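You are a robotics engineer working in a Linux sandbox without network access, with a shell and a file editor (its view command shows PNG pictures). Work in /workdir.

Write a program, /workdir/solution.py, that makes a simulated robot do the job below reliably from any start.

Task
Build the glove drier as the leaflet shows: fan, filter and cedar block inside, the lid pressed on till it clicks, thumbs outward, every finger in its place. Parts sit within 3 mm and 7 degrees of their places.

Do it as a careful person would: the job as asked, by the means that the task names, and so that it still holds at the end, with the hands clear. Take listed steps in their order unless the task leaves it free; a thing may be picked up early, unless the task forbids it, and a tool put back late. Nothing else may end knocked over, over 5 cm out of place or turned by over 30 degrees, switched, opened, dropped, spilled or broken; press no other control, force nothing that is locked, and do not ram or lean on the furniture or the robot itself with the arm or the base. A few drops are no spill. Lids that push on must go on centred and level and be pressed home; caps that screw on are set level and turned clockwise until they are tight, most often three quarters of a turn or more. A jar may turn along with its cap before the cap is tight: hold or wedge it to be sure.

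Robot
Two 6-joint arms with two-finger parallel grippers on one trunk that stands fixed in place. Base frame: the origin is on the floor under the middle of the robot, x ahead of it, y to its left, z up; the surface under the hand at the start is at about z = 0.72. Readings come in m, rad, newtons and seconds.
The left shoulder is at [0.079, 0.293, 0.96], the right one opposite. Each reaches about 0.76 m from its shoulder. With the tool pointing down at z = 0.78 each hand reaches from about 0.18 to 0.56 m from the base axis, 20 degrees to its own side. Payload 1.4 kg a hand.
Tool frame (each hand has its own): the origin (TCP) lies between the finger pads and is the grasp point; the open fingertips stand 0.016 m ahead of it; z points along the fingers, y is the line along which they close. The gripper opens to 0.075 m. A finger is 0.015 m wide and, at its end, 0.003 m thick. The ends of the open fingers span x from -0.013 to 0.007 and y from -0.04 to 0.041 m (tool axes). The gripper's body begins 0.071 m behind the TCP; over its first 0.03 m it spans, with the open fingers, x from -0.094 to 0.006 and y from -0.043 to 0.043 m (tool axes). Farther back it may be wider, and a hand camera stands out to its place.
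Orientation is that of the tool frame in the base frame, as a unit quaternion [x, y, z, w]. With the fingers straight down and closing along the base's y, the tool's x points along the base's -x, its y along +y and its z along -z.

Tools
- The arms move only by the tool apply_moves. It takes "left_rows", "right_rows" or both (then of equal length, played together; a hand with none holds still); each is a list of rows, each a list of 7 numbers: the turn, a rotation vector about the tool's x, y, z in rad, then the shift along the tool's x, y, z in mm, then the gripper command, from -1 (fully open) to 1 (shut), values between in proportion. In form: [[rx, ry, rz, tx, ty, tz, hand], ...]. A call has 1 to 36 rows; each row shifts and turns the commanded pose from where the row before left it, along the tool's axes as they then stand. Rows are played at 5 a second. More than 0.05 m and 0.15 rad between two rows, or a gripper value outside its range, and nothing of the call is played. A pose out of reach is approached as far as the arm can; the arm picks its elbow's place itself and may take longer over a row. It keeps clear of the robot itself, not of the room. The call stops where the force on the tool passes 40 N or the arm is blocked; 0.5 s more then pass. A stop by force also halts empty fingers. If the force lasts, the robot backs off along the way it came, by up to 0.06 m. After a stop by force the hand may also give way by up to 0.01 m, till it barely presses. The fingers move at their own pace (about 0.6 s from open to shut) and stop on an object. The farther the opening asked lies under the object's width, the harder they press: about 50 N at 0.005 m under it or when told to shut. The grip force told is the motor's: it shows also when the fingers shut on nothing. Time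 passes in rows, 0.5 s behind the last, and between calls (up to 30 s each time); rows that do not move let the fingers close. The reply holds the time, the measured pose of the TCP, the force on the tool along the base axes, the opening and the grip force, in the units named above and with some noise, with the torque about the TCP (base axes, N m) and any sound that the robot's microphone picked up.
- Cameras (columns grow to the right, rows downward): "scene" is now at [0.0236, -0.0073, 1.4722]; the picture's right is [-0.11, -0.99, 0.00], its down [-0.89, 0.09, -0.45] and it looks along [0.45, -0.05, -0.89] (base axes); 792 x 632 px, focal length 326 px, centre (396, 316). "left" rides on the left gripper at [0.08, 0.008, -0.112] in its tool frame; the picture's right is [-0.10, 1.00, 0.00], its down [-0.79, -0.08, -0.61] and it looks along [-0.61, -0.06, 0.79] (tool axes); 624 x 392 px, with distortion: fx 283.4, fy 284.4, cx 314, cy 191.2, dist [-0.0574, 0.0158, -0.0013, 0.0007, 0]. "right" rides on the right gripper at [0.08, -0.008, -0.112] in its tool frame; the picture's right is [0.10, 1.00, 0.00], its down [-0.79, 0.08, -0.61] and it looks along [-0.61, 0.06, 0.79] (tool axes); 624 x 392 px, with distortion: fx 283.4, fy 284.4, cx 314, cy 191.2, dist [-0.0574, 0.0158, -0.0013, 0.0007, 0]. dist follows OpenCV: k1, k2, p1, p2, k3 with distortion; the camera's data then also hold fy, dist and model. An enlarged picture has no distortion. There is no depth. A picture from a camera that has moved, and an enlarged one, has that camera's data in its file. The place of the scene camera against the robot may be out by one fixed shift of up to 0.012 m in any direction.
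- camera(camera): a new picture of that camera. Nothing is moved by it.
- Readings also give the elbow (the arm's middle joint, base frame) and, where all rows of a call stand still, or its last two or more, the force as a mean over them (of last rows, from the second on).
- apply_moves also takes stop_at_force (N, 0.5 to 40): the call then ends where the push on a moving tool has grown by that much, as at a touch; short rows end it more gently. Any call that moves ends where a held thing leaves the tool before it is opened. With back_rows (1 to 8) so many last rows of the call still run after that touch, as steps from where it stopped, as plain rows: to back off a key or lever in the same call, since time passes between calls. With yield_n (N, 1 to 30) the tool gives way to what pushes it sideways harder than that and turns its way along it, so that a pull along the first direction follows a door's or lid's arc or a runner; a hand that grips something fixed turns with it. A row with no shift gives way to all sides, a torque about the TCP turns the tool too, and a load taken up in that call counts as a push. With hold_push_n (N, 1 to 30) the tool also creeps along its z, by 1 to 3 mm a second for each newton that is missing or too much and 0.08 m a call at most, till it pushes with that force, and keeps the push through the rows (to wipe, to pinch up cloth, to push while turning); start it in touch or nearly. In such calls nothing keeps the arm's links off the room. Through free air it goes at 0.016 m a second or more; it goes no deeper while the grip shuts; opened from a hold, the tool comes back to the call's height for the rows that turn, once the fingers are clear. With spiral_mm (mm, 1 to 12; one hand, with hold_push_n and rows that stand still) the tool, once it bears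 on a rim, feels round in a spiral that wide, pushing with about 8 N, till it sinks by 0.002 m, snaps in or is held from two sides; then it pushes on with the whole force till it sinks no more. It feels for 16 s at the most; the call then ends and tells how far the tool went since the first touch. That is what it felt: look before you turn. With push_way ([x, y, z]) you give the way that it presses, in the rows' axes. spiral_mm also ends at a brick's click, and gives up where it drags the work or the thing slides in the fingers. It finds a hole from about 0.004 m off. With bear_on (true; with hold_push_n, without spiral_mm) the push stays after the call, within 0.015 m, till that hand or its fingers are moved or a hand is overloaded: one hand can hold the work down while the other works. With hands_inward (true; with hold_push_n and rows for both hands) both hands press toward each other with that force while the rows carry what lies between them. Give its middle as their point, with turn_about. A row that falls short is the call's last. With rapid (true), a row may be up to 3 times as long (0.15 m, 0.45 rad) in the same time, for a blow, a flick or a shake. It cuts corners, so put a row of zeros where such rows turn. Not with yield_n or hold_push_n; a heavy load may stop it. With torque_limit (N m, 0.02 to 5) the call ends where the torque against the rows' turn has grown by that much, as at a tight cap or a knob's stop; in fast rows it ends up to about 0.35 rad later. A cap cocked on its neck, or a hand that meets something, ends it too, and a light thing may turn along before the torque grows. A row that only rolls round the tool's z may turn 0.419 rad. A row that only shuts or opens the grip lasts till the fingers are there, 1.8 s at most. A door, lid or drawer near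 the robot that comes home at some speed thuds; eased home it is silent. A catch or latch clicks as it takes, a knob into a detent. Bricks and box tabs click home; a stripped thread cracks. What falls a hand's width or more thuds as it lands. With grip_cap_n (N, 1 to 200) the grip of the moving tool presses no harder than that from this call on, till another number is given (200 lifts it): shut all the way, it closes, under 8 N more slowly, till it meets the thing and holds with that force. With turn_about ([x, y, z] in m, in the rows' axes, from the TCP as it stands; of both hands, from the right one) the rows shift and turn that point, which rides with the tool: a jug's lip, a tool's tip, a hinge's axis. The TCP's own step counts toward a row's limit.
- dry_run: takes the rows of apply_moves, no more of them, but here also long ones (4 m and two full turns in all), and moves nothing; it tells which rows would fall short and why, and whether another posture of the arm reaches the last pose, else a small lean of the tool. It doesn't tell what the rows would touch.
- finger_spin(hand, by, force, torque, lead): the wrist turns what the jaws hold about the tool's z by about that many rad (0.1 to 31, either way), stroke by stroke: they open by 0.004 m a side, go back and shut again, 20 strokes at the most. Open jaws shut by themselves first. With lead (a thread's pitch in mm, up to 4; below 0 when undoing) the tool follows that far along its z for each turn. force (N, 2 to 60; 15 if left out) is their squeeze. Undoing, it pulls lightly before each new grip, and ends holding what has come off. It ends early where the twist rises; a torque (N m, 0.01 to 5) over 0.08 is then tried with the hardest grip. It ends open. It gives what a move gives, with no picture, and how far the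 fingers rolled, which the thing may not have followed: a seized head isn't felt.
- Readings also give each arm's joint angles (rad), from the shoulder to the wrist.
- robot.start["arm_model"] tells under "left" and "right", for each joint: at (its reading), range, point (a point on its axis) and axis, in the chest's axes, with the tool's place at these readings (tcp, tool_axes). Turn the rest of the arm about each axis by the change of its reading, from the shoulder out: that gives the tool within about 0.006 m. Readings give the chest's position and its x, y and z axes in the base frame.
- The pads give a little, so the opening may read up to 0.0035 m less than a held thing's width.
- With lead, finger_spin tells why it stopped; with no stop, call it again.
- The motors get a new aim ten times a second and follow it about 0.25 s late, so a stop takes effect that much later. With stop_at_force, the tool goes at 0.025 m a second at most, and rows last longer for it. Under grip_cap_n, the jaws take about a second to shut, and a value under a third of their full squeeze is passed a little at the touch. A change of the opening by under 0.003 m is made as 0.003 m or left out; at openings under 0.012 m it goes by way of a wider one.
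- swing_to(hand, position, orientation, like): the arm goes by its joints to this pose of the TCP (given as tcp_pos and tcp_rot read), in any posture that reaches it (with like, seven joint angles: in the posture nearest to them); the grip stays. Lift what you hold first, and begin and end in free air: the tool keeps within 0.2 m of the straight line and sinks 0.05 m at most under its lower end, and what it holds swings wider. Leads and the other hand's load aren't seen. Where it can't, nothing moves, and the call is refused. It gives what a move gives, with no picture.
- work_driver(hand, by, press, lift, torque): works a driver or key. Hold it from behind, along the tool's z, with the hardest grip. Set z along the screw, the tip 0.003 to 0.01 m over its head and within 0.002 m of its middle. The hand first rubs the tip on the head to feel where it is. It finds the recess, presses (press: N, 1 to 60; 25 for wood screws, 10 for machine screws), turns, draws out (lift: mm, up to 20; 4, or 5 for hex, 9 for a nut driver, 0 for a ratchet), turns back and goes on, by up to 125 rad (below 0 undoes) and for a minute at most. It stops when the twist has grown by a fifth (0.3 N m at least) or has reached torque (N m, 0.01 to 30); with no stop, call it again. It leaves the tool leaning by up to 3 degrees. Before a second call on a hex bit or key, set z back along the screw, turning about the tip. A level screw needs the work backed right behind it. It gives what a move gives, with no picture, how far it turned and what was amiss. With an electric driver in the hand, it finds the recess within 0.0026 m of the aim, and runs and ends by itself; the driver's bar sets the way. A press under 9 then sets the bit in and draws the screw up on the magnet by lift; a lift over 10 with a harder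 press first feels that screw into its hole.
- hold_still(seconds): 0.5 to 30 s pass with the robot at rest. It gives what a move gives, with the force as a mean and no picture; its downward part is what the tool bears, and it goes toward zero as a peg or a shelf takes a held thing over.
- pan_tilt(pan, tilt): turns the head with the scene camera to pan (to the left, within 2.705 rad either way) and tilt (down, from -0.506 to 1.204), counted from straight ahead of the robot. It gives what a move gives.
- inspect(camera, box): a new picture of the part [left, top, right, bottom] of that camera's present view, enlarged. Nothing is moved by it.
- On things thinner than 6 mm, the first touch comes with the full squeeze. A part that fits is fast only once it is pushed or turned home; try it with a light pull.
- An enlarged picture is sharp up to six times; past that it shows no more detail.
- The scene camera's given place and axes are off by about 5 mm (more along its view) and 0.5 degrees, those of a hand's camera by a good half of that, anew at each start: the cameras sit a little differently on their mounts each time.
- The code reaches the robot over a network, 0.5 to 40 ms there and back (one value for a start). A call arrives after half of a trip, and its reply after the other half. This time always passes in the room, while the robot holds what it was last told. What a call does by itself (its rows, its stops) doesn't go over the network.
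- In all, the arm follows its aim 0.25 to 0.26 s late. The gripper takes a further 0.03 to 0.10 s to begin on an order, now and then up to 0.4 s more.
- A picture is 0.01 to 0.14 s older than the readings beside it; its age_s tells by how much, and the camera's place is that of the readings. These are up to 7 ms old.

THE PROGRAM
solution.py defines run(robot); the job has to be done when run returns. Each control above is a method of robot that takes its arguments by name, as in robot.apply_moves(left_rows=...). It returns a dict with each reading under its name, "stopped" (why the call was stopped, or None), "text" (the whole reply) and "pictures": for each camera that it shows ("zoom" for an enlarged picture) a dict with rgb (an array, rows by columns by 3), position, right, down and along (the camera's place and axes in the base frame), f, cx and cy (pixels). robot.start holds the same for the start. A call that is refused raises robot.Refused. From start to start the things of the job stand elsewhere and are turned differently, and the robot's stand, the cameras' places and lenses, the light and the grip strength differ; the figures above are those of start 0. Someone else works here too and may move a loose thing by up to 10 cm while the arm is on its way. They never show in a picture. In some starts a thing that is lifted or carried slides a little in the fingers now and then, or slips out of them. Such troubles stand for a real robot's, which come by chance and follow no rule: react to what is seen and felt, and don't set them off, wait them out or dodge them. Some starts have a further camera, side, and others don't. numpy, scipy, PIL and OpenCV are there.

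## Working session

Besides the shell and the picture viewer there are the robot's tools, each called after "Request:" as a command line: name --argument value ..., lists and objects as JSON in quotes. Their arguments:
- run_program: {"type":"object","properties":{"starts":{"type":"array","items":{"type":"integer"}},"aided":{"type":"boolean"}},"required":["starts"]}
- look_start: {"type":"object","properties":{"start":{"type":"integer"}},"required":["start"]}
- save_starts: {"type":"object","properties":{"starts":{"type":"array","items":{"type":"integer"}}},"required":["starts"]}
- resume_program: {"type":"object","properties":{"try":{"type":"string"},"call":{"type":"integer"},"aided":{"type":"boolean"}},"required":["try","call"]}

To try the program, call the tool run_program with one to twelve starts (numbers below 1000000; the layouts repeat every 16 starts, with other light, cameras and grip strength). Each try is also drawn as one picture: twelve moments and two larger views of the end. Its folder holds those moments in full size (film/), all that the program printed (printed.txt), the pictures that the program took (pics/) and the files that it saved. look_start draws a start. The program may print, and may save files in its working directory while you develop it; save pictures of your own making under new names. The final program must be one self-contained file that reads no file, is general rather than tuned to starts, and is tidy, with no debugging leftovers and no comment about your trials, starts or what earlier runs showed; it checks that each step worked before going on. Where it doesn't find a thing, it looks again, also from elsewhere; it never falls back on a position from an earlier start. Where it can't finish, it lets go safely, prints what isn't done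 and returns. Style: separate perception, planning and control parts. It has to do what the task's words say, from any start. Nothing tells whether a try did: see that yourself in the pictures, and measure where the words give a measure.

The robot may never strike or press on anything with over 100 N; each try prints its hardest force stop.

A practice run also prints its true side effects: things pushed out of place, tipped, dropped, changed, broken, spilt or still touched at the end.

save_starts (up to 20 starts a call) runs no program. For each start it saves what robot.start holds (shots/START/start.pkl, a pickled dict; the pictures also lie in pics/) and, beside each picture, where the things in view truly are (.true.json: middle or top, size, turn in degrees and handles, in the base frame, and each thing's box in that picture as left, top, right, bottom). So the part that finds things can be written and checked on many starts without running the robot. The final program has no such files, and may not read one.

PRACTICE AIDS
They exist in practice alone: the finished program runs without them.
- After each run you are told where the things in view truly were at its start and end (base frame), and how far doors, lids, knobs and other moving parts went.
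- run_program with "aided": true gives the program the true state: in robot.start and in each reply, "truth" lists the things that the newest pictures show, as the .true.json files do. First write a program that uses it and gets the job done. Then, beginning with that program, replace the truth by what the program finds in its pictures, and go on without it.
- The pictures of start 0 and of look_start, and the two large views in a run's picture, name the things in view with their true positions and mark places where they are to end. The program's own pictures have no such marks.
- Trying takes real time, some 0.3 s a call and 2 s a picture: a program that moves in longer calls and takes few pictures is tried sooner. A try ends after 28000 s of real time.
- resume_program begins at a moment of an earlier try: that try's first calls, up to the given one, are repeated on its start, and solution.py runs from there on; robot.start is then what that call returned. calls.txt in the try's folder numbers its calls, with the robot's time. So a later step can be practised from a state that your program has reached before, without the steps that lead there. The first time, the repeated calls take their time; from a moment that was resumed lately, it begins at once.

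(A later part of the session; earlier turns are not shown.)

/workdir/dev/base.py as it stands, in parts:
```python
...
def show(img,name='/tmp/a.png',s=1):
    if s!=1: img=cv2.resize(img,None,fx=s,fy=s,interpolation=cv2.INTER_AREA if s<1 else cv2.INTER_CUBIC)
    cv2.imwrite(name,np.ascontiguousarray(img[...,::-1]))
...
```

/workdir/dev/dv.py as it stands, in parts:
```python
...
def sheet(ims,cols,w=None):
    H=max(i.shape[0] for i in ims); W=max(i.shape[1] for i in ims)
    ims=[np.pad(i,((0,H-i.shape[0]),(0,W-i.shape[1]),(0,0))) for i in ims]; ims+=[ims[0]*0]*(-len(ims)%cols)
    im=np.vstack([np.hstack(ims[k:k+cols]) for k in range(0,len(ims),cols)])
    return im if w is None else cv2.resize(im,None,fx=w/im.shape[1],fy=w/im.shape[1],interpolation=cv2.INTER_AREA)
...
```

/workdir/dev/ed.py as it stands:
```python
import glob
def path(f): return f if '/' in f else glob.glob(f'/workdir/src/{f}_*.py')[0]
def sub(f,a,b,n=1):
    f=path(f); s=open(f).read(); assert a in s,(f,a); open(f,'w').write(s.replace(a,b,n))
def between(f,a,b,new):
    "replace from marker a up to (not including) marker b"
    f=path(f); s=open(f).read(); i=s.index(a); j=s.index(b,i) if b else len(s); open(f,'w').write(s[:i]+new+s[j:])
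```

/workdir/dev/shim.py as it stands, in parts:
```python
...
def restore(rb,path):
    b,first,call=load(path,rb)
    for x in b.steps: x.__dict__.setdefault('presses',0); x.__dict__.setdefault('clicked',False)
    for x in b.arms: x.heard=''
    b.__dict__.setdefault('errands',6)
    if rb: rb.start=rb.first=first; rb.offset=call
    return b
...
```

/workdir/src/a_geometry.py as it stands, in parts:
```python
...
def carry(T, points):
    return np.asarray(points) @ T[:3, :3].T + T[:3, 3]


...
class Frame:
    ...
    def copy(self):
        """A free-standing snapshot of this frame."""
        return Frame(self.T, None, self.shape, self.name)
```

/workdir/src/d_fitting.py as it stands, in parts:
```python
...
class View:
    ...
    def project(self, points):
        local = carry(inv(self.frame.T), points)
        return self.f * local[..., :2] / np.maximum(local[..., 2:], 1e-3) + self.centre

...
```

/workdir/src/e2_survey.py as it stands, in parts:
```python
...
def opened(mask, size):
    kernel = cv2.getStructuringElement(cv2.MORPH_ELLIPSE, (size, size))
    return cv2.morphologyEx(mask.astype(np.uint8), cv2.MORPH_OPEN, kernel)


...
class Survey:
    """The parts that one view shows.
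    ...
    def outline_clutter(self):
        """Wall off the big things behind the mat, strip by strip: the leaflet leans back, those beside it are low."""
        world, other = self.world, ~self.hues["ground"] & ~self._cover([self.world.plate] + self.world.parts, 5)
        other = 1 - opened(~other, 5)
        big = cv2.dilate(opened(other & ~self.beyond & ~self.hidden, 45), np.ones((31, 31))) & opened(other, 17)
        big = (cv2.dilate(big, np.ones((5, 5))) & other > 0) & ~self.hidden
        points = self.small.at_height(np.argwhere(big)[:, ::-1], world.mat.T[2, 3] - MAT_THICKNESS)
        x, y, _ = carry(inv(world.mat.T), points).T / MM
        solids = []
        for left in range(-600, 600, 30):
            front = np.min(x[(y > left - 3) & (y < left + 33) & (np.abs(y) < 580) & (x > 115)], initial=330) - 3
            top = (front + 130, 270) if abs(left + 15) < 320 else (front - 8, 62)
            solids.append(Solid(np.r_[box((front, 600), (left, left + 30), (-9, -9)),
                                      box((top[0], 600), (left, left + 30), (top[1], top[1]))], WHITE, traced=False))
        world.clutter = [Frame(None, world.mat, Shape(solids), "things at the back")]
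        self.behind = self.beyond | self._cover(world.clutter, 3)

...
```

```bash
cd /workdir; cat dev/mk.sh dev/shim.py dev/sm.sh
```

```text
#!/bin/bash
# dev solution: mk.sh "resume=...,stop=..."
printf "import sys; sys.path.insert(0,'/workdir/dev')\nfrom shim import *\ndef run(robot): main(robot,$1)\n" > /workdir/solution.py
# dev harness: logging, overlay pictures, checkpoints
import sys; sys.path.insert(0,'/workdir/dev')
import dv,os,traceback
from dv import *
LOG=open('log.txt','a',buffering=1) if '/runs/' in os.getcwd() else sys.stdout; RB=[None]
def log(*a): print(*a,file=LOG)
def clock(): return RB[0].last.get('clock',0)
def note2(*a): log(f'!! t={clock():.0f}',*a)
dv.note=note2
TK={'glove drier lid':LID,'glove drier base':BASE,'fan wheel':FAN,'air filter':FILTER,'cedar block':CEDAR,'wrist tube':WRIST_TUBE,'drier palm':PALM,'little finger tube':LITTLE,'medium finger tube':MEDIUM,'long finger tube':LONG,'thumb tube':THUMB}
ORIG={}; PICS=[]; N=[0]; CUR=[None]
def wrap(owner,name):
    def deco(f):
        old=getattr(owner,name); ORIG.setdefault((owner,name),old); setattr(owner,name,lambda *a,**k:f(old,*a,**k))
    return deco
def r1(v,k=1000): return '['+' '.join(f'{x*k:.1f}' for x in np.atleast_1d(v))+']'
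@wrap(Arm,'picture')
def _(old,*a): v=old(*a); PICS.append(v); return v
@wrap(Head,'picture')
def _(old,*a): v=old(*a); PICS.append(v); return v
def vs_truth(p):
    tru=RB[0].last.get('truth'); c=[t for t in tru or [] if TK.get(t['name']) is getattr(p,'kind',0)]
    if not c: return ''
    t=min(c,key=lambda t:norm(t['centre']-p.middle))
    return f"e-t{r1(p.middle-t['centre'])} y{t.get('yaw')} t{t.get('tilt',0)}" if norm(t['centre']-p.middle)<.05 else ''
def state():
    f=CUR[0]
    if f is None or f.arm.held is not f.part: return ''
    D=inv(f.T)@f.part.T@inv(f.visit.symmetry); return f"p{r1(D[:3,3])} r{r1(rotvec(D[:3,:3]),1/DEG)}"
@wrap(dv,'look')
def _(old,world,arm,focus=None,priors=(),head=None):
    PICS.clear(); T0=arm.tool.T; p=priors[0].frame if priors else None; L0=p and p.local; r=old(world,arm,focus,priors,head); N[0]+=1
    os.makedirs('ov',exist_ok=True); tr=[world.mat]+world.parts
    ims=[draw(v,tr,world.bodies()+arm.hand()+arm.limbs,most=160) for v in PICS]; show(sheet([cv2.resize(i,None,fx=388/i.shape[0],fy=388/i.shape[0],interpolation=cv2.INTER_AREA) for i in ims],3),f'ov/{N[0]:03d}.jpg')
    a=np.array(list(r.values())); d=twist(T0,arm.tool.T)
    log(f'   [{N[0]}] tool {norm(d[:3])*1e3:.1f}/{norm(d[3:])/DEG:.1f} ag {a[:,0]@a[:,1]/a[:,1].sum():.2f}',*([f'{r[p][0]:.2f}/{r[p][1]:.0f} d {norm(twist(L0,p.local)[:3])*1e3:.1f}/{norm(twist(L0,p.local)[3:])/DEG:.1f}',state(),vs_truth(p)] if p else []))
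    return r
@wrap(Placing,'approach')
def _(old,s): CUR[0]=s; return old(s)
@wrap(Arm,'push')
def _(old,s,way,force,rows,**k):
    before=state(); n=len(RB[0].log); r=old(s,way,force,rows,**k); rep=RB[0].log[n][2]
    log('  ','spiral' if k else 'push',force,before,'->',state(),rep[s.name+'_wrist_force'],s.heard,(rep['stopped'] or '')[:50] if k and 'sank' not in (rep['stopped'] or '') else ''); return r
@wrap(Builder,'choose')
def _(old,s,seat):
    t=time.process_time(); part,leg=old(s,seat); g=leg[0].grasp.T
    log(f'== {seat.name} t={clock():.0f} {part.name}@{r1(part.middle)} {leg[0].arm.name} z{r1(g[:3,2],1)} y{r1(g[:3,1],1)}','' if leg[1] is None else 'STOP'+r1(leg[1][:3,3])+r1(leg[1][2,:3],1),f'cpu {time.process_time()-t:.0f}'); return part,leg
@wrap(Fitting,'check')
def _(old,s):
    T=s.seat.T
    try: old(s)
    finally: log('   seated',r1(np.array(s.seat.misfit(s.part))*[1,1,1e-3/DEG]*(2 if s.seat.part else 1)))
@wrap(Workplace,'_look_closer')
def _(old,s,spot,instead=None):
    if clock()>LIMIT[0]: raise Done()
    known=list(s.world.parts); r=old(s,spot,instead); new=[p for p in s.world.parts if p not in known]
    log('  closer',r1(spot),instead and instead.name,'->',*[f'{p.name}{"?"*int(p.doubtful)} {p.merit:.2f} {r1(p.middle)} tilt {np.arccos(p.T[2,2])/DEG:.0f} {vs_truth(p)}' for p in new])
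    show(draw(r.view,s.world.parts,s.world.bodies(),most=160),f'ov/{N[0]:03d}c.jpg'); return r
@wrap(Survey,'confirms')
def _(old,s,part,earlier):
    r=old(s,part,earlier); ra,se=s.rate(part)
    if not r or (ra<.5 and se>.3): log('  confirms',part.name,r,round(ra,2),round(se,2))
    return r
@wrap(Builder,'take_stock')
def _(old,s):
    CUR[0]=None; k=len(s.steps)-len(s.left_to_do())
    if k!=getattr(s,'ck',-1): s.ck=k; checkpoint(s,RB[0],k)
    if k>=STOP[0] or clock()>LIMIT[0]: raise Done()
    try: old(s)
    finally:
        o=s.place.overview; px=o.view.project(carry(s.world.mat.T,box((-.3,.26),.62,(0,0)))); lo=np.maximum(px.min(0),0).astype(int); hi=px.max(0).astype(int)
        show(draw(o.view,s.world.parts,s.world.bodies(),gamma=1,most=100)[lo[1]:hi[1],lo[0]:hi[0]],f'ov/{N[0]:03d}s.jpg')
@wrap(Builder,'free_hands')
def _(old,s):
    TROUBLES[0]-=1
    if TROUBLES[0]<0: raise Done()
    old(s)
LIMIT=[9e9]; STOP=[99]; TROUBLES=[99]
class Done(Exception): pass
@wrap(Survey,'find')
def _(old,s,wanted,*a):
    if s.witness and KEEP[0]: os.makedirs('ov',exist_ok=True); dump((s,list(wanted)),RB[0],f'ov/{N[0]:03d}c.pkl')
    return old(s,wanted,*a)
KEEP=[0]
def checkpoint(b,rb,tag):
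    dump((b,rb.first,rb.offset+len(rb.log)-1),rb,f'ck_{tag}.pkl')
    print(tag,rb.offset+len(rb.log)-1,file=open('ck.txt','a'))
def dump(x,rb,name):
    class P(pickle.Pickler):
        def persistent_id(s,o):
            if o is rb: return 'robot'
            if isinstance(o,View): o._blurred={}
            if isinstance(o,(Kind,Shape)):
                for k,v in vars(dv).items():
                    if v is o: return 'g:'+k
                    if isinstance(v,Kind) and v.shape is o: return 's:'+k
    with open(name,'wb') as f: P(f).dump(x)
def load(path,rb=None):
    class U(pickle.Unpickler):
        def persistent_load(s,p): return rb if p=='robot' else getattr(dv,p[2:]) if p[0]=='g' else getattr(dv,p[2:]).shape
    return U(open(path,'rb')).load()
def restore(rb,path):
    b,first,call=load(path,rb)
    for x in b.steps: x.__dict__.setdefault('presses',0); x.__dict__.setdefault('clicked',False)
    for x in b.arms: x.heard=''
    b.__dict__.setdefault('errands',6)
    if rb: rb.start=rb.first=first; rb.offset=call
    return b
def main(robot,resume=None,stop=99,troubles=99,then=None,limit=2400,keep=0):
    LIMIT[0]=limit; KEEP[0]=keep
    rb=RB[0]=B.Rec(robot); rb.first=robot.start; rb.offset=0; STOP[0]=stop; TROUBLES[0]=troubles; t=time.time()
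    try:
        if resume:
            b=restore(rb,'/workdir/runs/'+resume); os.makedirs('ov',exist_ok=True)
            then(b) if then else b.carry_on()
        else: dv.run(rb)
    except Done: pass
    except Exception: log(traceback.format_exc()); print(traceback.format_exc()[-500:])
    log(f'END t={clock():.0f} real {time.time()-t:.0f} cpu {time.process_time():.0f}',{k:(n,round(x)) for k,(n,x) in B.TIMES.items()}); rb.save()
@wrap(Arm,'bear')
def _(old,s,*a):
    old(s,*a); log('   bear',state(),s.reply[s.name+'_wrist_force'],s.reply[s.name+'_moment'],s.reply.get('heard') or '')
#!/bin/bash
# short summary of runs: sm.sh 026 [width of trouble lines]
for d in /workdir/runs/$1_start*; do echo "$(basename $d): done $(tail -1 $d/ck.txt | cut -d' ' -f1) spirals $(grep -c spiral $d/log.txt) stops $(grep -c STOP $d/log.txt) closer $(grep -c '  closer' $d/log.txt) $(grep END $d/log.txt | cut -c1-32)"; grep -E '^!!|Error' $d/log.txt | cut -c3-${2:-110} | head -${3:-14}; done
```

```bash
cd /workdir; cat src/f_*.py
```

```text
# ======================================================================================
# Planning: grasps, regrasps and paths
# ======================================================================================

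def hand_points():
    """Points over the fingers and the gripper's body, which finger each rides on, and the berth each needs."""
    points, rides = [np.r_[GRIPPER.skin(15 * MM), CAMERA_MOUNT.skin(12 * MM)]], [0]
    for side, finger in zip((1, -1), FINGERS):
        fine, coarse = finger.skin(3 * MM), finger.skin(8 * MM)
        points.append(np.r_[fine[fine[:, 2] > -15 * MM], coarse[coarse[:, 2] <= -15 * MM]])
        rides.append(side)
    rides, points = np.repeat(rides, [len(p) for p in points]), np.vstack(points)
    return points, rides, .055 * (12 * MM - points[:, 2])


HAND_POINTS, HAND_RIDES, HAND_BERTH = hand_points()
EXTREMES = np.unique((HAND_POINTS @ np.r_[box(1, .3, (.2, 3)), box(1, 1, (-1, .3)), box(.2, 1, (.1, 1))].T).argmax(0))
HAND_EXTREMES, EXTREME_RIDES = np.c_[HAND_POINTS[EXTREMES], np.ones(len(EXTREMES))], HAND_RIDES[EXTREMES]
LIMB_BALLS = [(1, np.linspace((0, 0, .16), (0, 0, UPPER_ARM), 3), .06),
              (2, np.linspace((0, 0, .03), (FOREARM[0], 0, FOREARM[1]), 7), .055),
              (3, np.linspace((0, 0, 0), (0, 0, -WRIST), 3), .05),
              (3, np.linspace((.03, 0, -.02), (.06, 0, -WRIST), 3), .048)]


class Obstacles:
    """Bodies to keep clear of, as a flat list of solids."""

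    def __init__(self, bodies):
        self.planes, corners = [], []
        for body in bodies:
            T = body.T
            for solid in body.shape.bulk:
                self.planes.append(solid.planes @ inv(T))
                corners.append(carry(T, solid.corners))
        self.low, self.high = np.array([c.min(0) for c in corners]), np.array([c.max(0) for c in corners])

    def gaps(self, points, berth, enough):
        """The room that points of shape (poses, n, 3) have beyond their berth, for each pose, up to `enough`."""
        berth = np.broadcast_to(berth, points.shape[:2]).ravel()
        flat, gaps = points.reshape(-1, 3), np.full(len(berth), enough)
        low, high = flat - (berth + enough)[:, None], flat + (berth + enough)[:, None]
        for k in np.flatnonzero(((self.low < high.max(0)) & (self.high > low.min(0))).all(1)):
            near = np.flatnonzero(low[:, 2] < self.high[k, 2])
            near = near[((low[near] < self.high[k]) & (high[near] > self.low[k])).all(1)]
            depth = (flat[near] @ self.planes[k][:, :3].T + self.planes[k][:, 3]).max(1)
            gaps[near] = np.minimum(gaps[near], depth - berth[near])
        return gaps.reshape(points.shape[:2]).min(1)

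    def arm_gaps(self, arm, q, opening, enough, load=None):
        """The room left round an arm, and the points of its `load` in the tool's axes, at postures (n, 6)."""
        def placed(T, points):
            return points @ T[:, :3, :3].transpose(0, 2, 1) + T[:, None, :3, 3]

        frames = arm.model.frames(q)
        sets = [(frames[link], balls, radius) for link, balls, radius in LIMB_BALLS]
        sets.append((frames[6], HAND_POINTS + np.outer(HAND_RIDES, Y) * opening / 2, HAND_BERTH))
        if load is not None:
            sets.append((frames[6], load, 0.))
        return np.min([self.gaps(placed(T, points), berth, enough) for T, points, berth in sets], 0)


def backed_off(tool, way, distance):
    """Tool poses moved back along the fingers (way 0) or straight up (way 1)."""
    T = tool.copy()
    T[..., :3, 3] += (Z if way else -tool[..., :3, 2]) * distance
    return T


def likeness(tools, other):
    """1 for poses that are the same as another, falling to 0 at about 40 mm or 30 degrees from it."""
    return np.maximum(1 - norm(tools[..., :3, 3] - other[:3, 3]) / .04 - norm(norm(tools[..., :3, :3] - other[:3, :3])) / .8, 0)


def near_trunk(arm, q):
    """Whether, at any of these postures, the robot may refuse to bring its hand so close to itself."""
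    return q[:, 2].max() > 2.3 or Obstacles([Frame(shape=TRUNK)]).arm_gaps(arm, q, OPEN, .1).min() < 40 * MM


class Visit:
    """How an arm holds a part at one place, and how it comes and goes there with open fingers.

    The tool comes in turned from the grasp by `skew`, and the part is left to settle between the shutting
    fingers. The `blockers` are loose parts that have to be taken out of its way first.
    """

    STAND_OFF = 45 * MM

    def __init__(self, arm, symmetry, grasp, opening, way, skew=np.eye(4), blockers=()):
        self.arm, self.symmetry, self.grasp, self.opening, self.way = arm, symmetry, grasp, opening, way
        self.skew, self.blockers, self.allowed = skew, blockers, False


class Station:
    """A pose at which a part is taken up or set down, with a cost for each arm, symmetry and grasp.

    The costs start from the postures alone; `examine` adds what the obstacles have to say.
    """

    SKEWS = [(0, 0), (10, 0), (-10, 0), (0, 14), (0, -14), (12, 15), (12, -15), (-12, 15), (-12, -15)]

    def __init__(self, planner, T, rise, push=0., toll=0., askew=False):
        self.kind, self.grasps, self.arms, self.obstacles = planner.kind, planner.grasps, planner.arms, planner.obstacles
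        self.T, self.rise, self.visits, self.movable = T, rise, {}, planner.movable
        self.itself = Obstacles([Frame(T, None, self.kind.shape)])
        angles = np.array(self.SKEWS if askew else self.SKEWS[:1]) * DEG
        self.skews = np.array([shift(0, 0, 8 * MM) @ pose(rot([x, 0, z])) @ shift(0, 0, -8 * MM) for x, z in angles])
        tools = (T @ self.kind.symmetries)[:, None, None] @ planner.holds @ self.skews[:, None]
        self.tools = tools.reshape(-1, len(self.grasps), 4, 4)
        lean = np.arccos(np.clip(-self.tools[..., 2, 2], -1, 1))
        lever = norm((self.tools[..., :3, 3] - self.tools[..., :3, :3] @ (.044, 0, .22) - T[:3, 3])[..., :2])
        cost = (lean / (50 * DEG)) ** 2 + (lever / .1) ** 2 * push / 28 + toll + [grasp.cost / 2 for grasp in self.grasps]
        cost += np.tile(norm(angles) / (4 * DEG), len(self.kind.symmetries))[:, None] * (1 + planner.widths / .1)
        clear = self._roughly_clear(planner)
        self.costs = np.full((len(self.arms), *cost.shape), np.inf)
        for costs, arm in zip(self.costs, self.arms):
            costs[clear] = cost[clear] + self._posture_costs(arm, self.tools[clear], 1 if push else .5)
        self.best = self.costs.min(1)

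    def _roughly_clear(self, planner):
        """At which of the tool's poses the outermost points of the hand meet nothing."""
        hand = self.tools @ HAND_EXTREMES.T + self.tools[..., 1:2] * np.outer(planner.widths / 2, EXTREME_RIDES)[:, None]
        hand = hand[..., :3, :].swapaxes(-1, -2)
        clear = hand[..., 2].min(-1) > planner.world.mat.T[2, 3] - MAT_THICKNESS
        if clear.any():
            clear[clear] = self.obstacles.gaps(hand[clear], HAND_BERTH[EXTREMES], MM) > 0
        return clear

    def _posture_costs(self, arm, tools, care):
        """Postures near a joint's end cost more; so do a stretched or folded elbow and poses that have failed."""
        q = np.array([arm.model.readings(backed_off(tools, 1, height)) for height in (0, self.rise)])
        room, stretch = joint_room(q).min(0), np.maximum(1.5 - q[..., 2].min(0), 0)
        cost = 2 * (np.maximum(.3 - room, 0) / .25) ** 2 + care * (stretch / .4) ** 2 + 2 * np.maximum(q[0, ..., 2] - 2.3, 0)
        cost = cost + 1.5 * sum(likeness(tools, failed) for failed in arm.failures)
        return np.where(room > .05, cost, np.inf)

    def examine(self, a, g):
        """The visit for this arm and grasp; None if looking at it has changed its cost."""
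        s = self.costs[a, :, g].argmin()
        if (a, s, g) not in self.visits:
            self.costs[a, s, g] += self._find_visit(a, s, g)
        elif self._allowed(self.visits[a, s, g], self.tools[s, g]):
            return self.visits[a, s, g]
        else:
            self.costs[a, s, g] = np.inf
            self.costs[a] += .5 * likeness(self.tools, self.tools[s, g])
        self.best[a] = self.costs[a].min(0)
        return None

    def best_visit(self, most=np.inf):
        """The cheapest visit that stands examination, if that costs less than `most`."""
        while self.best.min() < most:
            visit = self.examine(*np.unravel_index(self.best.argmin(), self.best.shape))
            if visit:
                return visit
        return None

    def _find_visit(self, a, s, g):
        """Choose the way in and the opening of the fingers; gives the cost of the room and the view that they leave."""
        arm, grasp, tool = self.arms[a], self.grasps[g], self.tools[s, g]
        ample, least = 6 * MM, np.inf
        lifted = arm.model.readings(np.array([backed_off(tool, 1, self.rise * k) for k in (0, .5, 1)]))
        spare = self.obstacles.arm_gaps(arm, lifted, grasp.width, ample).min()
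        for way, play in itertools.product((0, 1), (9 * MM, 5 * MM, 2.5 * MM)) if spare > 0 else ():
            handicap, opening = .15 * way + (9 * MM - play) * 60, min(grasp.width + 2 * play, OPEN)
            if handicap >= least:
                continue
            q = arm.model.readings(np.array([backed_off(tool, way, Visit.STAND_OFF * k) for k in (0, .2, .45, .7, 1)]))
            if joint_room(q).min() > .03 and self.itself.arm_gaps(arm, q, opening, ample).min() > -1 * MM:
                gap = min(spare, self.obstacles.arm_gaps(arm, q, opening, ample).min())
                blockers = [part for part, bulk in self.movable.items()
                            if gap > 0 and bulk.arm_gaps(arm, np.r_[q, lifted], opening, ample).min() < MM]
                cost = handicap + 2 * (1 - gap / ample) ** 2 + 2 * REGRASP_TOLL * len(blockers)
                cost += self._blindness(arm, backed_off(tool, way, 28 * MM)) if gap > 0 else np.inf
                if cost < least:
                    least, (symmetry, skew) = cost, divmod(s, len(self.skews))
                    self.visits[a, s, g] = Visit(arm, self.kind.symmetries[symmetry], grasp, opening, way, self.skews[skew], blockers)
        return least

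    def _blindness(self, arm, tool):
        """A cost for other things hiding the part from the hand's camera, and for that looking too flat or too steeply."""
        eye, shape = tool @ arm.eye.local, self.kind.shape
        targets = carry(self.T, shape.centre + box(1, 1, 1) * (shape.high - shape.low) * .35)
        rays = np.linspace(eye[:3, 3], targets, 30, axis=1)[:, 2:-2]
        hidden = (self.obstacles.gaps(rays, 0., MM) < 0).mean()
        slant, askance = angle_between(eye[:3, 2], -Z) / DEG, np.arccos(abs(eye[:3, 2] @ self.T[:3, 2])) / DEG
        return 5 * hidden ** 3 + (max(slant - 50, 0) / 25) ** 2 + (max(32 - askance, 0) / 30) ** 2 * self.kind.round

    def _allowed(self, visit, tool):
        """Ask the robot, once, whether it will come this close to its own body."""
        if not visit.allowed:
            arm, poses = visit.arm, [tool, backed_off(tool, visit.way, visit.STAND_OFF), backed_off(tool, 1, self.rise)]
            visit.allowed = all(arm.allows(nudged(arm, q, -6 * MM * X)[None])
                                for q in arm.model.readings(np.array(poses)) if near_trunk(arm, q[None]))
        return visit.allowed


REGRASP_TOLL = 3.


def cheapest_chain(best, stopovers):
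    """The cost and the links (station, hold, station) of the best way from station 0 to station 1.

    `best` has the cost of each hold, that is of each arm with each grasp, at each station.
    """
    holding, sources, history, totals = best[0], np.zeros(best.shape[1], int), [], []
    for count in range(max(stopovers) + 1):
        arrival = holding + best
        history.append((sources, arrival.argmin(1)))
        totals.append(arrival[1].min() if count in stopovers else np.inf)
        departure = arrival.min(1)[:, None] + REGRASP_TOLL + best
        departure[:2] = np.inf
        holding, sources = departure.min(0), departure.argmin(0)
    links, station = [], 1
    for sources, holds in history[np.argmin(totals)::-1]:
        links.insert(0, (sources[holds[station]], holds[station], station))
        station = links[0][0]
    return min(totals), links


def cheapest_route(stations, stopovers, most=np.inf):
    """The cost and the first leg (visit, next station, visit there) of the best way from station 0 to station 1."""
    best, shape = np.array([station.best.ravel() for station in stations]), stations[0].best.shape
    while True:
        cost, links = cheapest_chain(best, stopovers)
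        if cost >= most:
            return np.inf, None
        visits = []
        for source, hold, target in links:
            for n in (source, target):
                visits.append(stations[n].examine(*np.unravel_index(hold, shape)))
                best[n] = stations[n].best.ravel()
        if all(visits):
            return cost, (visits[0], stations[links[0][2]], visits[1])


def free_spots(world, part, count=5, shun=()):
    """Places on the mat, well apart and away from the parts to `shun`, with the most room round them."""
    spots = carry(world.mat.T, grid((.16, .02), (.38, .02), 0, 0, 0, 0)[:, :3] + (-.06, 0, 0))
    spots = spots[np.abs(carry(inv(world.mat.T), spots)[:, 0] + .06) < .17 - part.shape.reach]
    spots = spots[spots[:, 0] > .28]
    things = [body for body in world.in_the_way(but=part) if body not in (world.mat, world.table)]
    room = Obstacles(things).gaps(spots[:, None] + np.outer([8, 50, 150], Z) * MM, 0., .12)
    fittings = np.vstack([s.corners for s in world.mat.shape.solids[2:]])
    room = np.minimum(room, norm(spots[:, None] - carry(world.mat.T, fittings)).min(1) + 15 * MM)
    room -= np.abs(spots[:, 0] - .33) * .1
    for other in shun:
        room[norm(spots - other.middle) < .19 + part.shape.reach] = 0
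    chosen = []
    while len(chosen) < count and room.max() > min(part.shape.reach, 24 * MM):
        chosen.append(spots[room.argmax()])
        room[norm(spots - chosen[-1]) < .09] = 0
    return chosen


class Planner:
    """Ways to move one part with some arms and grasps, counting on the `movable` parts being taken out of the way.

    A leg is (the visit that takes it up, the pose on the mat where it is set down or None for its seat, the visit there).
    `ghosts` are further bodies to keep clear of.
    """

    def __init__(self, world, part, arms, grasps, movable=(), ghosts=()):
        self.world, self.part, self.kind, self.arms, self.grasps = world, part, part.kind, arms, grasps
        self.holds, self.widths = np.array([grasp.T for grasp in grasps]), np.array([grasp.width for grasp in grasps])
        self.movable = {other: Obstacles([other]) for other in movable}
        self.obstacles = Obstacles([body for body in world.in_the_way(but=part) if body not in movable] + list(ghosts))

    def start(self):
        return Station(self, self.part.T, 25 * MM, askew=self.grasps is self.kind.all_grasps)

    def _stopovers(self, shun=()):
        """Poses on the mat at which the part may be set down to be taken up another way."""
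        kind, stations = self.kind, []
        for spot, up in itertools.product(free_spots(self.world, self.part, shun=shun), kind.ups):
            upright = up[2] == 1
            for yaw in np.arange(0, 2 * np.pi / (len(kind.symmetries) if upright else 1), 30 * DEG):
                T = kind.resting(up, yaw, spot)
                skin = carry(moved(T, 3 * MM * Z), kind.shape.skin(5 * MM))
                if self.obstacles.gaps(skin[None], np.minimum(8 * MM, skin[:, 2] - spot[2] - MM), MM)[0] > 0:
                    stations.append(Station(self, T, 20 * MM, toll=0 if upright else 1))
        return stations

    def _goal(self, seat):
        return Station(self, seat.T, self.kind.sinks + 15 * MM, self.kind.push)

    def transfer(self, seat, shun=()):
        """The cost of getting the part into a seat, and the first leg of that.

        With parts to `shun`, the first leg only takes it to a place on the mat away from these.
        """
        ends = [self.start(), self._goal(seat)]
        cost, leg = (np.inf, None) if shun else cheapest_route(ends, [0], REGRASP_TOLL + 3)
        if not leg and all(station.best_visit() for station in ends):
            cost, leg = cheapest_route(ends + self._stopovers(shun), range(bool(shun), 4))
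        return cost, leg and (leg[0], None if leg[1] is ends[1] else leg[1].T, leg[2])

    def release(self, seat=None):
        """The rest of a leg for a part that is held: into the seat if that can be, else onto the mat."""
        visit = seat and self._goal(seat).best_visit(6)
        if visit:
            return None, visit
        stations = [station for station in self._stopovers() if station.best_visit(20)]
        if not stations:
            raise Trouble(f"there is nowhere to put the {self.part.name} as it is held")
        station = min(stations, key=lambda station: station.best.min())
        return station.T, station.best_visit()


def plan_view(world, arms, spot, beside):
    """An arm and a posture from which its camera sees a spot well, from another side than the points `beside` do."""
    ways = np.array([rot(Z * bearing) @ rot(Y * slant) @ Z for bearing in np.arange(0, 360, 20) * DEG
                     for slant in np.array([8, 22, 36, 50]) * DEG])
    eyes = np.array([pose(aligning(Z, -way) @ rot(Z * roll) @ rot(-X * 14 * DEG), spot + way * distance) for way in ways
                     for distance in (.24, .3) for roll in np.arange(0, 360, 30) * DEG])
    ways = unit(eyes[:, :3, 3] - spot)
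    parallax = np.arccos(np.clip((ways @ unit(beside - spot).T).max(1), -1, 1))
    obstacles, choices = Obstacles(world.in_the_way()), []
    for arm in arms:
        postures = arm.model.readings(eyes @ inv(arm.eye.local))
        room = joint_room(postures)
        costs = np.maximum(40 * DEG - parallax, 0) * 3 + 3 * np.abs(.87 - ways[:, 2]) + np.maximum(.3 - room, 0) * 2
        choices += [(costs[k], arm, postures[k], eyes[k, :3, 3]) for k in np.flatnonzero(room > .06)]
    for _, arm, q, eye in sorted(choices, key=lambda choice: choice[0]):
        targets = spot + box(.02, .02, (.01, .01))
        distances, _, _ = cast_rays(eye, unit(targets - eye), [body for body in world.bodies() if body.shape.reach > .1])
        if (distances > norm(targets - eye)).all() and arm.model.pose(q)[2, 3] > world.mat.T[2, 3] + .11:
            if obstacles.arm_gaps(arm, q[None], OPEN, .03)[0] > .02 and (not near_trunk(arm, q[None]) or arm.allows(q[None])):
                return arm, q
    raise Trouble("no hand can look there")


def nudged(arm, q, by):
    """A posture near q that moves the tool by about that much, keeping its attitude as far as it can."""
    goal, weight = moved(tool_pose(q, arm.side), by), np.r_[1, 1, 1, .08, .08, .08]
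    for _ in range(8):
        T = tool_pose(q, arm.side)
        miss = np.r_[goal[:3, 3] - T[:3, 3], rotvec(goal[:3, :3] @ T[:3, :3].T)] * weight
        J = jacobian(q, arm.side) * weight[:, None]
        q = q + np.linalg.solve(J.T @ J + .002 * np.eye(6), J.T @ miss)
        q = np.clip(q, JOINT_RANGE[:, 0] + [.1, .1, .6, .1, .3, .1], JOINT_RANGE[:, 1] - [.1, .1, .2, .1, .3, .1])
    return q


def timed(arm, corners, speed=1.):
    """One posture for each row along a chain of postures, with a soft start and stop."""
    dense = np.vstack([np.linspace(a, b, 12, endpoint=False) for a, b in zip(corners, corners[1:])] + [corners[-1]])
    tools = tool_pose(dense, arm.side)
    swing = norm(np.diff(tools[:, :3, :3], axis=0).reshape(-1, 9)) / np.sqrt(2)
    effort = np.max([np.abs(np.diff(dense, axis=0)).max(1) / .11, norm(np.diff(tools[:, :3, 3], axis=0)) / .035,
                     swing / .11], 0)
    clock = np.r_[0, np.cumsum(effort / speed + 1e-9)]
    ticks = np.linspace(0, clock[-1], int(clock[-1]) + 2)
    rows = np.array([np.interp(ticks, clock, joint) for joint in dense.T]).T
    rows = np.vstack([rows[:1], rows, rows[-1:], rows[-1:]])
    return (rows[:-2] + rows[1:-1] + rows[2:]) / 3


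def plan_path(arm, goal, obstacles, opening, load=None):
    """Postures, one for each row, that take the arm to the goal posture well clear of everything."""
    start, ample = arm.q, 22 * MM
    ends = arm.model.pose(np.array([start, goal]))[:, :3, 3]
    end_gaps = obstacles.arm_gaps(arm, np.array([start, goal]), opening, ample, load)

    def chains():
        yield [start, goal]
        for rise, inward in itertools.product((.0, .03, .06, .1, .15, .2), (0, .07)):
            top = max(ends[:, 2].min() + rise, min(ends[:, 2].max(), ends[:, 2].min() + .08) + rise / 2)
            yield [start] + [nudged(arm, q, (-inward * (p[0] > .3), 0, max(top - p[2], rise / 3)))
                             for q, p in zip((start, goal), ends)] + [goal]
        random = np.random.default_rng(0)
        for _ in range(60):
            yield [start] + [nudged(arm, q, random.normal((0, 0, .08), .06))
                             for q in (start, (start + goal) / 2, goal)] + [goal]

    least, best = np.inf, None
    for tries, chain in enumerate(chains()):
        path = timed(arm, chain)
        dense = np.linspace(np.vstack([start, path[:-1]]), path, 2, endpoint=False, axis=1).reshape(-1, 6)
        away = norm(arm.model.pose(dense)[:, None, :3, 3] - ends)
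        wanted = np.minimum((end_gaps - 2 * MM + .25 * away).min(1), ample)
        gaps = obstacles.arm_gaps(arm, dense, opening, ample, load)
        lack = (wanted - gaps).max() if (gaps > np.minimum(wanted, 2 * MM)).all() else np.inf
        if lack < least and (not near_trunk(arm, path) or arm.allows(path[::-len(path) // 30][::-1])):
            least, best = lack, path
        if least < (1 if tries < 13 else 8) * MM:
            break
    if best is None:
        raise Trouble(f"no clear way for the {arm.name} arm")
    return best
```

```bash
cd /workdir; cat src/g_*.py; cat dev/k1.py
```

```text
# ======================================================================================
# Control: an arm with soft joints
# ======================================================================================

class Arm:
    """One arm: its readings, its commanded posture and the frames that ride on its tool.

    Each joint is a spring toward the commanded angle and comes to rest short of it by its friction,
    so the command is kept ahead by that much, and by what it takes to exert a wanted force.
    """

    STIFFNESS = np.array([78, 78, 82, 11, 11, 11.])
    FRICTION = np.array([6, 5, 9, 10.5, 9, 10]) * 1e-3
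    FRICTION_PER_NM = np.array([0, 2.6, 1, 5, 5, 0]) * 1e-3
    SHOULDER = 1

    def __init__(self, robot, name):
        self.robot, self.name, self.side = robot, name, SIDES[name]
        self.q = self._posture(robot.start)
        self.aim, self.bias, self.roughness = self.q, np.zeros(6), np.ones(6)
        self.model = Calibration(self.side, self.q)
        self.tool = Frame()
        self.eye = Frame(inv(tool_pose(self.q, self.side)) @ View.mount(robot.start["pictures"][name]), self.tool)
        self.fingers = [Frame(None, self.tool, shape, "finger") for shape in FINGERS]
        self.body = Frame(None, self.tool, GRIPPER, "gripper")
        self.limbs = [Frame(None, None, shape) for shape in LIMBS.values()] + [Frame(None, self.tool, CAMERA_MOUNT)]
        self.opening, self.held, self.heard, self.failures = OPEN, None, "", []
        self._take(robot.start)

    @property
    def rest(self):
        """A posture beside the trunk that leaves the whole table in the scene camera's view."""
        return np.array([.3 * self.side, -.1, 1.6, 1.45, np.pi / 2, .3 * self.side])

    def hand(self):
        return self.fingers + [self.body]

    def load(self):
        """Points over what the hand holds, in the tool's axes."""
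        return self.held and carry(self.held.local, self.held.shape.skin(7 * MM))

    def grasp(self):
        """How the hand now holds its part."""
        return Grasp(inv(self.held.local), self.width + MM, 0.)

    def _as_told(self, q):
        """Joint angles in this program's sense from the robot's, or the other way round."""
        return q * [-1, 1, 1, 1, -1, -1] + [0, 0, 0, 0, np.pi, 0] if self.side > 0 else q

    def _posture(self, reply):
        """The joint angles, sharpened by the finer reading of the tool's pose."""
        q = self._as_told(np.delete(np.array(reply[self.name + "_joint angles"], float), 2))
        T, R = tool_pose(q, self.side), Rotation.from_quat(reply[self.name + "_tcp_rot"]).as_matrix()
        miss = np.r_[reply[self.name + "_tcp_pos"] - T[:3, 3], rotvec(R @ T[:3, :3].T)]
        weight = np.r_[[6.] * 3, [.6] * 3]
        J = jacobian(q, self.side) * weight[:, None]
        return q + np.linalg.solve(J.T @ J + np.eye(6), J.T @ (miss * weight))

    def _take(self, reply):
        self.reply, self.q, self.width = reply, self._posture(reply), reply[self.name + "_width"]
        self.heard += str(reply.get("heard") or "")
        self.model.advance(self.q)
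        frames = self.model.frames(self.q)
        self.tool.T = frames[-1]
        for limb, link in zip(self.limbs, LIMBS):
            limb.T = frames[link]
        for side, finger in zip((1, -1), self.fingers):
            finger.local = shift(0, side * self.width / 2, 0)

    def _row(self, step=np.zeros(6)):
        return [*map(float, step[3:]), *map(float, step[:3] / MM), float(1 - 2 * self.opening / OPEN)]

    def _move(self, rows, **options):
        try:
            self._take(self.robot.apply_moves(**{self.name + "_rows": rows}, **options))
        except self.robot.Refused as refusal:
            self.take_up_command()
            raise Trouble(f"the {self.name} arm refuses to move: {refusal}")

    def allows(self, postures):
        """Whether the robot would let the arm go through these postures without meeting its own body."""
        poses = tool_pose(np.vstack([self.aim, postures]), self.side)
        try:
            text = self.robot.dry_run(**{self.name + "_rows": [self._row(twist(*pair)) for pair in zip(poses, poses[1:])]})["text"]
        except self.robot.Refused:
            return True
        return "would meet" not in text or (len(postures) == 1 and "another posture" in text)

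    def play(self, aims, **options):
        """Command the postures, one a row."""
        rows, poses = [], tool_pose(np.vstack([self.aim, aims]), self.side)
        for A, B in zip(poses, poses[1:]):
            step = twist(A, B)
            parts = int(max(norm(step[:3]) / .048, norm(step[3:]) / .145)) + 1
            between = [blend(A, B, k / parts) for k in range(parts + 1)]
            rows += [self._row(step) for step in map(twist, between, between[1:])]
        for first in range(0, len(rows), 36):
            self._move(rows[first:first + 36], **options)
            why = self.reply["stopped"] or ("out of reach" in self.reply["text"] and "out of reach")
            if why:
                self.take_up_command()
                raise Trouble(f"the {self.name} arm was stopped: {why}")
        self.aim = aims[-1]

    def take_up_command(self):
        """Command the present posture outright, so that the command is known again."""
        T = tool_pose(self.q, self.side)
        self.aim = self.q
        try:
            self._take(self.robot.swing_to(hand=self.name, position=T[:3, 3].tolist(),
                                           orientation=Rotation.from_matrix(T[:3, :3]).as_quat().tolist(),
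                                           like=np.insert(self._as_told(self.q), 2, 0).tolist()))
        except self.robot.Refused as refusal:
            note(f"the {self.name} arm keeps its old command: {refusal}")

    def _reachable(self, aim):
        return np.clip(aim, JOINT_RANGE[:, 0] + [0, 0, .3, 0, .1, 0] + .005, JOINT_RANGE[:, 1] - .005)

    def friction(self, q, torques=0.):
        """How far each joint's command has to lead it, while it exerts these torques."""
        load = np.abs(torques - gravity_torques(q, self.side))
        return self.roughness * (self.FRICTION + self.FRICTION_PER_NM * load)

    @property
    def lead(self):
        return self.aim - self.q - self.bias

    def follow(self, path, free=True):
        """Go along postures, one a row, leading each joint by its friction in the way that it turns."""
        steps = np.diff(np.vstack([self.q, path]), axis=0)
        lead, aims, before = self.lead, [], self.q
        for q, step, coming, friction in zip(path, steps, np.vstack([steps[1:], np.zeros(6)]), self.friction(path)):
            lead = np.clip(lead + 14 * step, -friction, friction)
            aims.append(self._reachable(q + self.bias + lead + coming * [0, 0, 0, .4, .4, .4]))
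        for q in path[:-2]:
            self.model.advance(q)
        self.play(np.array(aims + aims[-1:]))
        way = np.sign(steps[-3:].sum(0))
        slid = ((self.q - before) * way > .01) & (lead * way > .95 * friction) & free
        surprise = np.where(slid, np.clip(self.lead - way * friction, -.01, .01), 0)
        self.bias = self.bias + .15 * surprise
        self.roughness = np.clip(self.roughness + .08 * surprise * way / friction, .4, 3)

    def nudge(self, step):
        """Turn joints by a little each. The others are left slack; one that is stuck is urged on harder."""
        way = np.sign(step)
        lead = np.maximum(np.abs(step) + .85 * self.friction(self.q), self.lead * way + .002)
        self.play(self._reachable(self.q + self.bias + way * lead)[None])

    def posture_for(self, tool):
        q = self.model.readings(tool)
        if np.any(joint_room(q) < -.02):
            raise Trouble(f"the {self.name} arm can't reach")
        return q

    def travel(self, q, obstacles):
        """Go to a posture by a way that is clear."""
        self.follow(plan_path(self, q, obstacles, max(self.opening, self.width), self.load()))

    def glide(self, tool, pace=8 * MM, free=True):
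        """Move the tool in a straight line, by `pace` a row."""
        step = twist(self.tool.T, tool)
        count = int(max(norm(step[:3]), norm(step[3:]) * .15) / pace) + 2
        shares = np.sin(np.linspace(0, np.pi / 2, count + 1)[1:]) * .5 + np.linspace(0, 1, count + 1)[1:] * .5
        self.follow(self.posture_for(np.array([twisted(self.tool.T, step * share) for share in shares])), free)

    def _motions(self, point):
        """Shift of a point that rides on the tool, and the tool's turn, for each joint."""
        J = jacobian(self.q, self.side)
        J[:3] += np.cross(J[3:].T, self.tool.T[:3, :3] @ point).T
        return J

    def settle(self, tool, point, within, angle, above=0., height=1.5 * MM, tries=8):
        """Stand so that `lower` by `above` brings a point riding on the tool to where that pose would put it.

        The wrist's joints make the finer steps, so the others are moved only where they have to be.
        """
        for attempt in range(tries + 1):
            J = self._motions(point)
            slant = J[:, self.SHOULDER] / J[2, self.SHOULDER]
            miss = np.r_[carry(tool, point) - carry(self.tool.T, point), rotvec(tool[:3, :3] @ self.tool.T[:3, :3].T)]
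            weigh = np.eye(6)
            weigh[:2, 2] = -slant[:2]
            weigh /= np.r_[within, within, height, angle, angle, angle][:, None]
            miss, J = weigh @ (miss + slant * above), weigh @ J
            if max(norm(miss[:2]), *np.abs(miss[2:])) < 1 or attempt == tries:
                return attempt < tries
            stress = np.array([3, 3, 1, 1, 1, 1.])[:, None]
            for joints in ([3, 4, 5], [1, 3, 4, 5], [0, 3, 4, 5], [0, 1, 3, 4, 5], list(range(6))):
                step = np.zeros(6)
                step[joints] = np.linalg.lstsq(J[:, joints] * stress, miss * stress[:, 0], rcond=1e-3)[0]
                if np.abs(miss - J @ step).max() < .85:
                    break
            self.nudge(step * (np.abs(J * step).max(0) > .45))

    def lower(self, by, rows=3):
        """Sink by the shoulder joint alone, so that the way is exact however unevenly the joint slides."""
        step = np.zeros(6)
        step[self.SHOULDER] = -by / jacobian(self.q, self.side)[2, self.SHOULDER]
        start = self.q + self.bias + np.sign(step) * self.friction(self.q)
        self.play(self._reachable(np.linspace(start, start + step, rows + 1)[1:]))

    def rock(self, axis, point, angle):
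        """Turn to and fro about an axis of the room through a point riding on the tool, keeping up what it presses with."""
        step = np.linalg.solve(self._motions(point), np.r_[0, 0, 0, axis * angle])
        step += np.sign(step) * self.friction(self.q) * [0, 0, 0, 0, 0, 1]
        self.play(self._reachable(self.aim + np.outer([.4, .7, 1, .6, .2, -.2, -.6, -1, -.6, -.2, 0], step)))

    def back_away(self):
        """Draw the empty hand back, unless it is parked."""
        for way in (0, 1) if np.abs(self.q - self.rest).max() > .1 else ():
            tool = backed_off(self.tool.T, way, 40 * MM)
            if joint_room(self.model.readings(tool)) > 0:
                return self.glide(tool)

    def bear(self, force, at, most=.095):
        """In contact, exert as much of a force at a point of the room as a command at most so far off can bring about."""
        torques = jacobian(self.q, self.side).T @ np.r_[force, np.cross(at - self.tool.T[:3, 3], force)]
        bend = torques / self.STIFFNESS
        bend *= min(most / norm(jacobian(self.q, self.side)[:3] @ bend), 1)
        self.play(np.linspace(self.aim, self._reachable(self.q + self.bias + bend), 6)[1:])

    def push(self, way, force, rows, **options):
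        """Creep along a way of the room till the tool pushes with a force, and let off again."""
        self._move([self._row()] * rows, hold_push_n=float(force), push_way=(way @ self.tool.T[:3, :3]).tolist(), **options)
        self.take_up_command()

    def set_grip(self, opening, squeeze=200):
        """Open or shut the fingers and wait for them."""
        self.opening = opening
        self.play(np.array([self.aim] * 2), grip_cap_n=squeeze)
        for _ in range(4):
            before = self.width
            if abs(self.width - opening) < 1.5 * MM:
                break
            self.play(np.array([self.aim]))
            if abs(self.width - before) < .3 * MM:
                break

    def picture(self, points=None):
        """The hand camera's whole view, or an enlarged part of it that holds the points."""
        whole = self.robot.start["pictures"][self.name]
        view = View.of(whole, self.eye)
        box = [0, 0, *view.size] if points is None else view.box_round(points, 14, 5)
        return View.of(self.robot.inspect(camera=self.name, box=[int(v) for v in box])["pictures"]["zoom"], self.eye)
import sys; sys.path.insert(0,'/workdir/dev')
from shim import *
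ims=[]
for s in sys.argv[1:]:
    b=restore(None,f'/workdir/runs/028_start{s}/ck_0.pkl'); w=b.world; o=b.place.overview; w.clutter=[]; o=Survey(w,o.view,o.hands); o.outline_clutter()
    im=o.small.image.copy(); im[o.behind]=im[o.behind]*.6+(100,0,0); im[o.hues['ground']&o.behind]=(0,120,0)
    px=o.small.project(carry(w.mat.T,box((.08,.45),.6,(0,0)))); lo=np.maximum(px.min(0),0).astype(int); hi=px.max(0).astype(int); ims.append(im[max(lo[1]-20,0):hi[1],lo[0]:hi[0]])
show(sheet(ims,3,1700),'/tmp/a.jpg')
```

```bash
cd /workdir; cat > dev/k2.py <<'E'
import sys; sys.path.insert(0,'/workdir/dev')
from shim import *
ims=[]
for d in sys.argv[1:]:
    b=restore(None,f'/workdir/runs/{d}/ck_0.pkl'); w=b.world; o=b.place.overview; w.clutter=[]
    w.parts=[p for p in w.parts if p.kind.large]
    o=Survey(w,o.view,o.hands); o.outline_clutter()
    im=o.small.image.copy(); im[o.behind]=im[o.behind]*.6+(100,0,0); im[o.hues['ground']&o.behind]=(0,120,0)
    px=o.small.project(carry(w.mat.T,box((.05,.4),(-.6,0),(0,0)))); lo=np.maximum(px.min(0),0).astype(int); hi=px.max(0).astype(int)
    ims+= [o.small.image[max(lo[1]-20,0):hi[1],lo[0]:hi[0]], im[max(lo[1]-20,0):hi[1],lo[0]:hi[0]]]
show(sheet(ims,2,1500),'/tmp/a.jpg')
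E
python3 dev/k2.py 029_start60 028_start44
```

```text
(no output)
```

View /tmp/a.jpg

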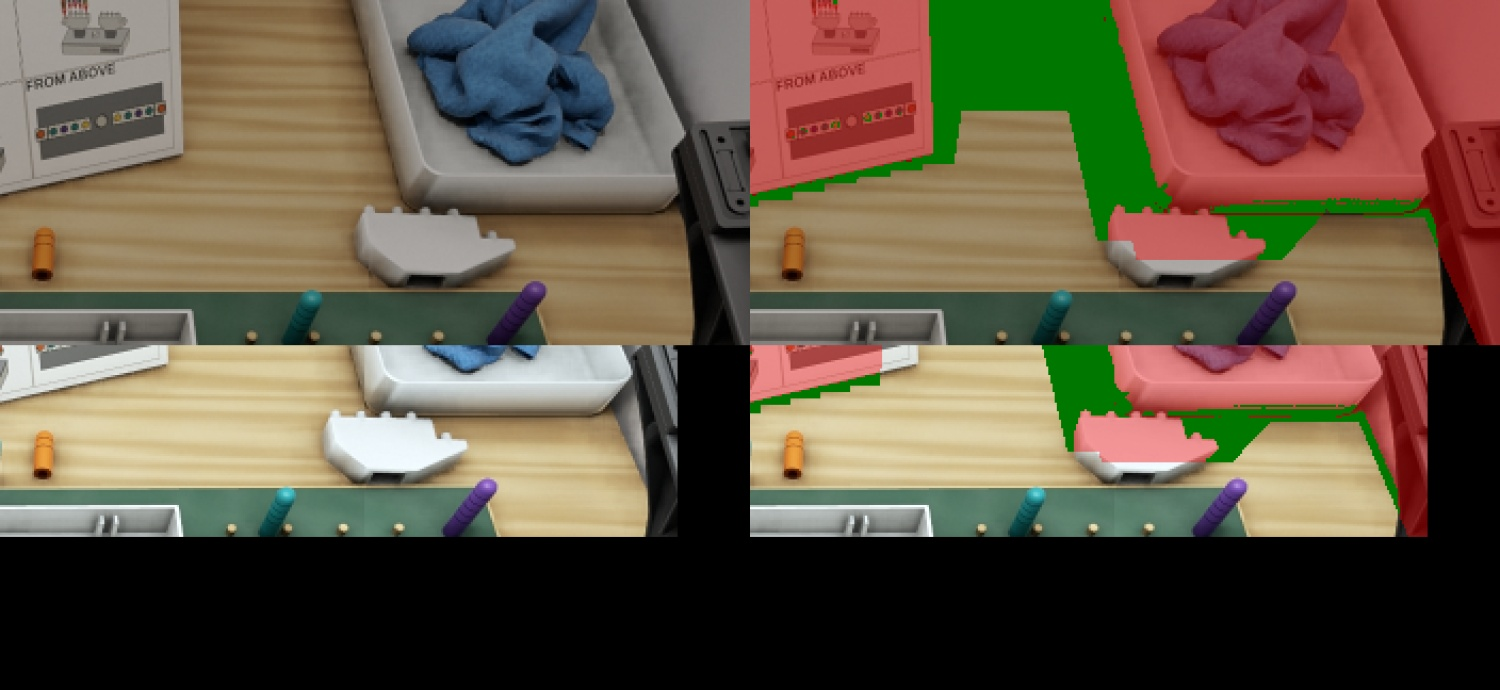

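```bash
cd /workdir; python3 - <<'E'
import sys; sys.path.insert(0,'dev')
from ed import *
sub('e2',"""        other = 1 - opened(~other, 5)
""","""        _, labels, stats, _ = cv2.connectedComponentsWithStats(1 - opened(other, 9))
        other = (labels == 0) | (stats[labels, cv2.CC_STAT_AREA] < 400)
""")
E
cat > dev/k1.py <<'E'
import sys; sys.path.insert(0,'/workdir/dev')
from shim import *
import glob
ims=[]
for s in sys.argv[1:]:
    b=restore(None,sorted(glob.glob(f'/workdir/runs/0[2-9]*_start{s}/ck_0.pkl'))[-1]); w=b.world; o=b.place.overview; w.clutter=[]
    w.parts=[p for p in w.parts if p.kind.large]; o=Survey(w,o.view,o.hands); o.outline_clutter()
    im=o.small.image.copy(); im[o.behind]=im[o.behind]*.6+(100,0,0)
    px=o.small.project(carry(w.mat.T,box((.08,.4),.6,(0,0)))); lo=np.maximum(px.min(0),0).astype(int); hi=px.max(0).astype(int); ims.append(im[max(lo[1]-20,0):hi[1],lo[0]:hi[0]])
show(sheet(ims,3,1700),'/tmp/a.jpg')
E
python3 dev/k1.py 33 35 37 38 39 40 41 42 43 44 45 47 46 48 60
```

```text
(no output)
```

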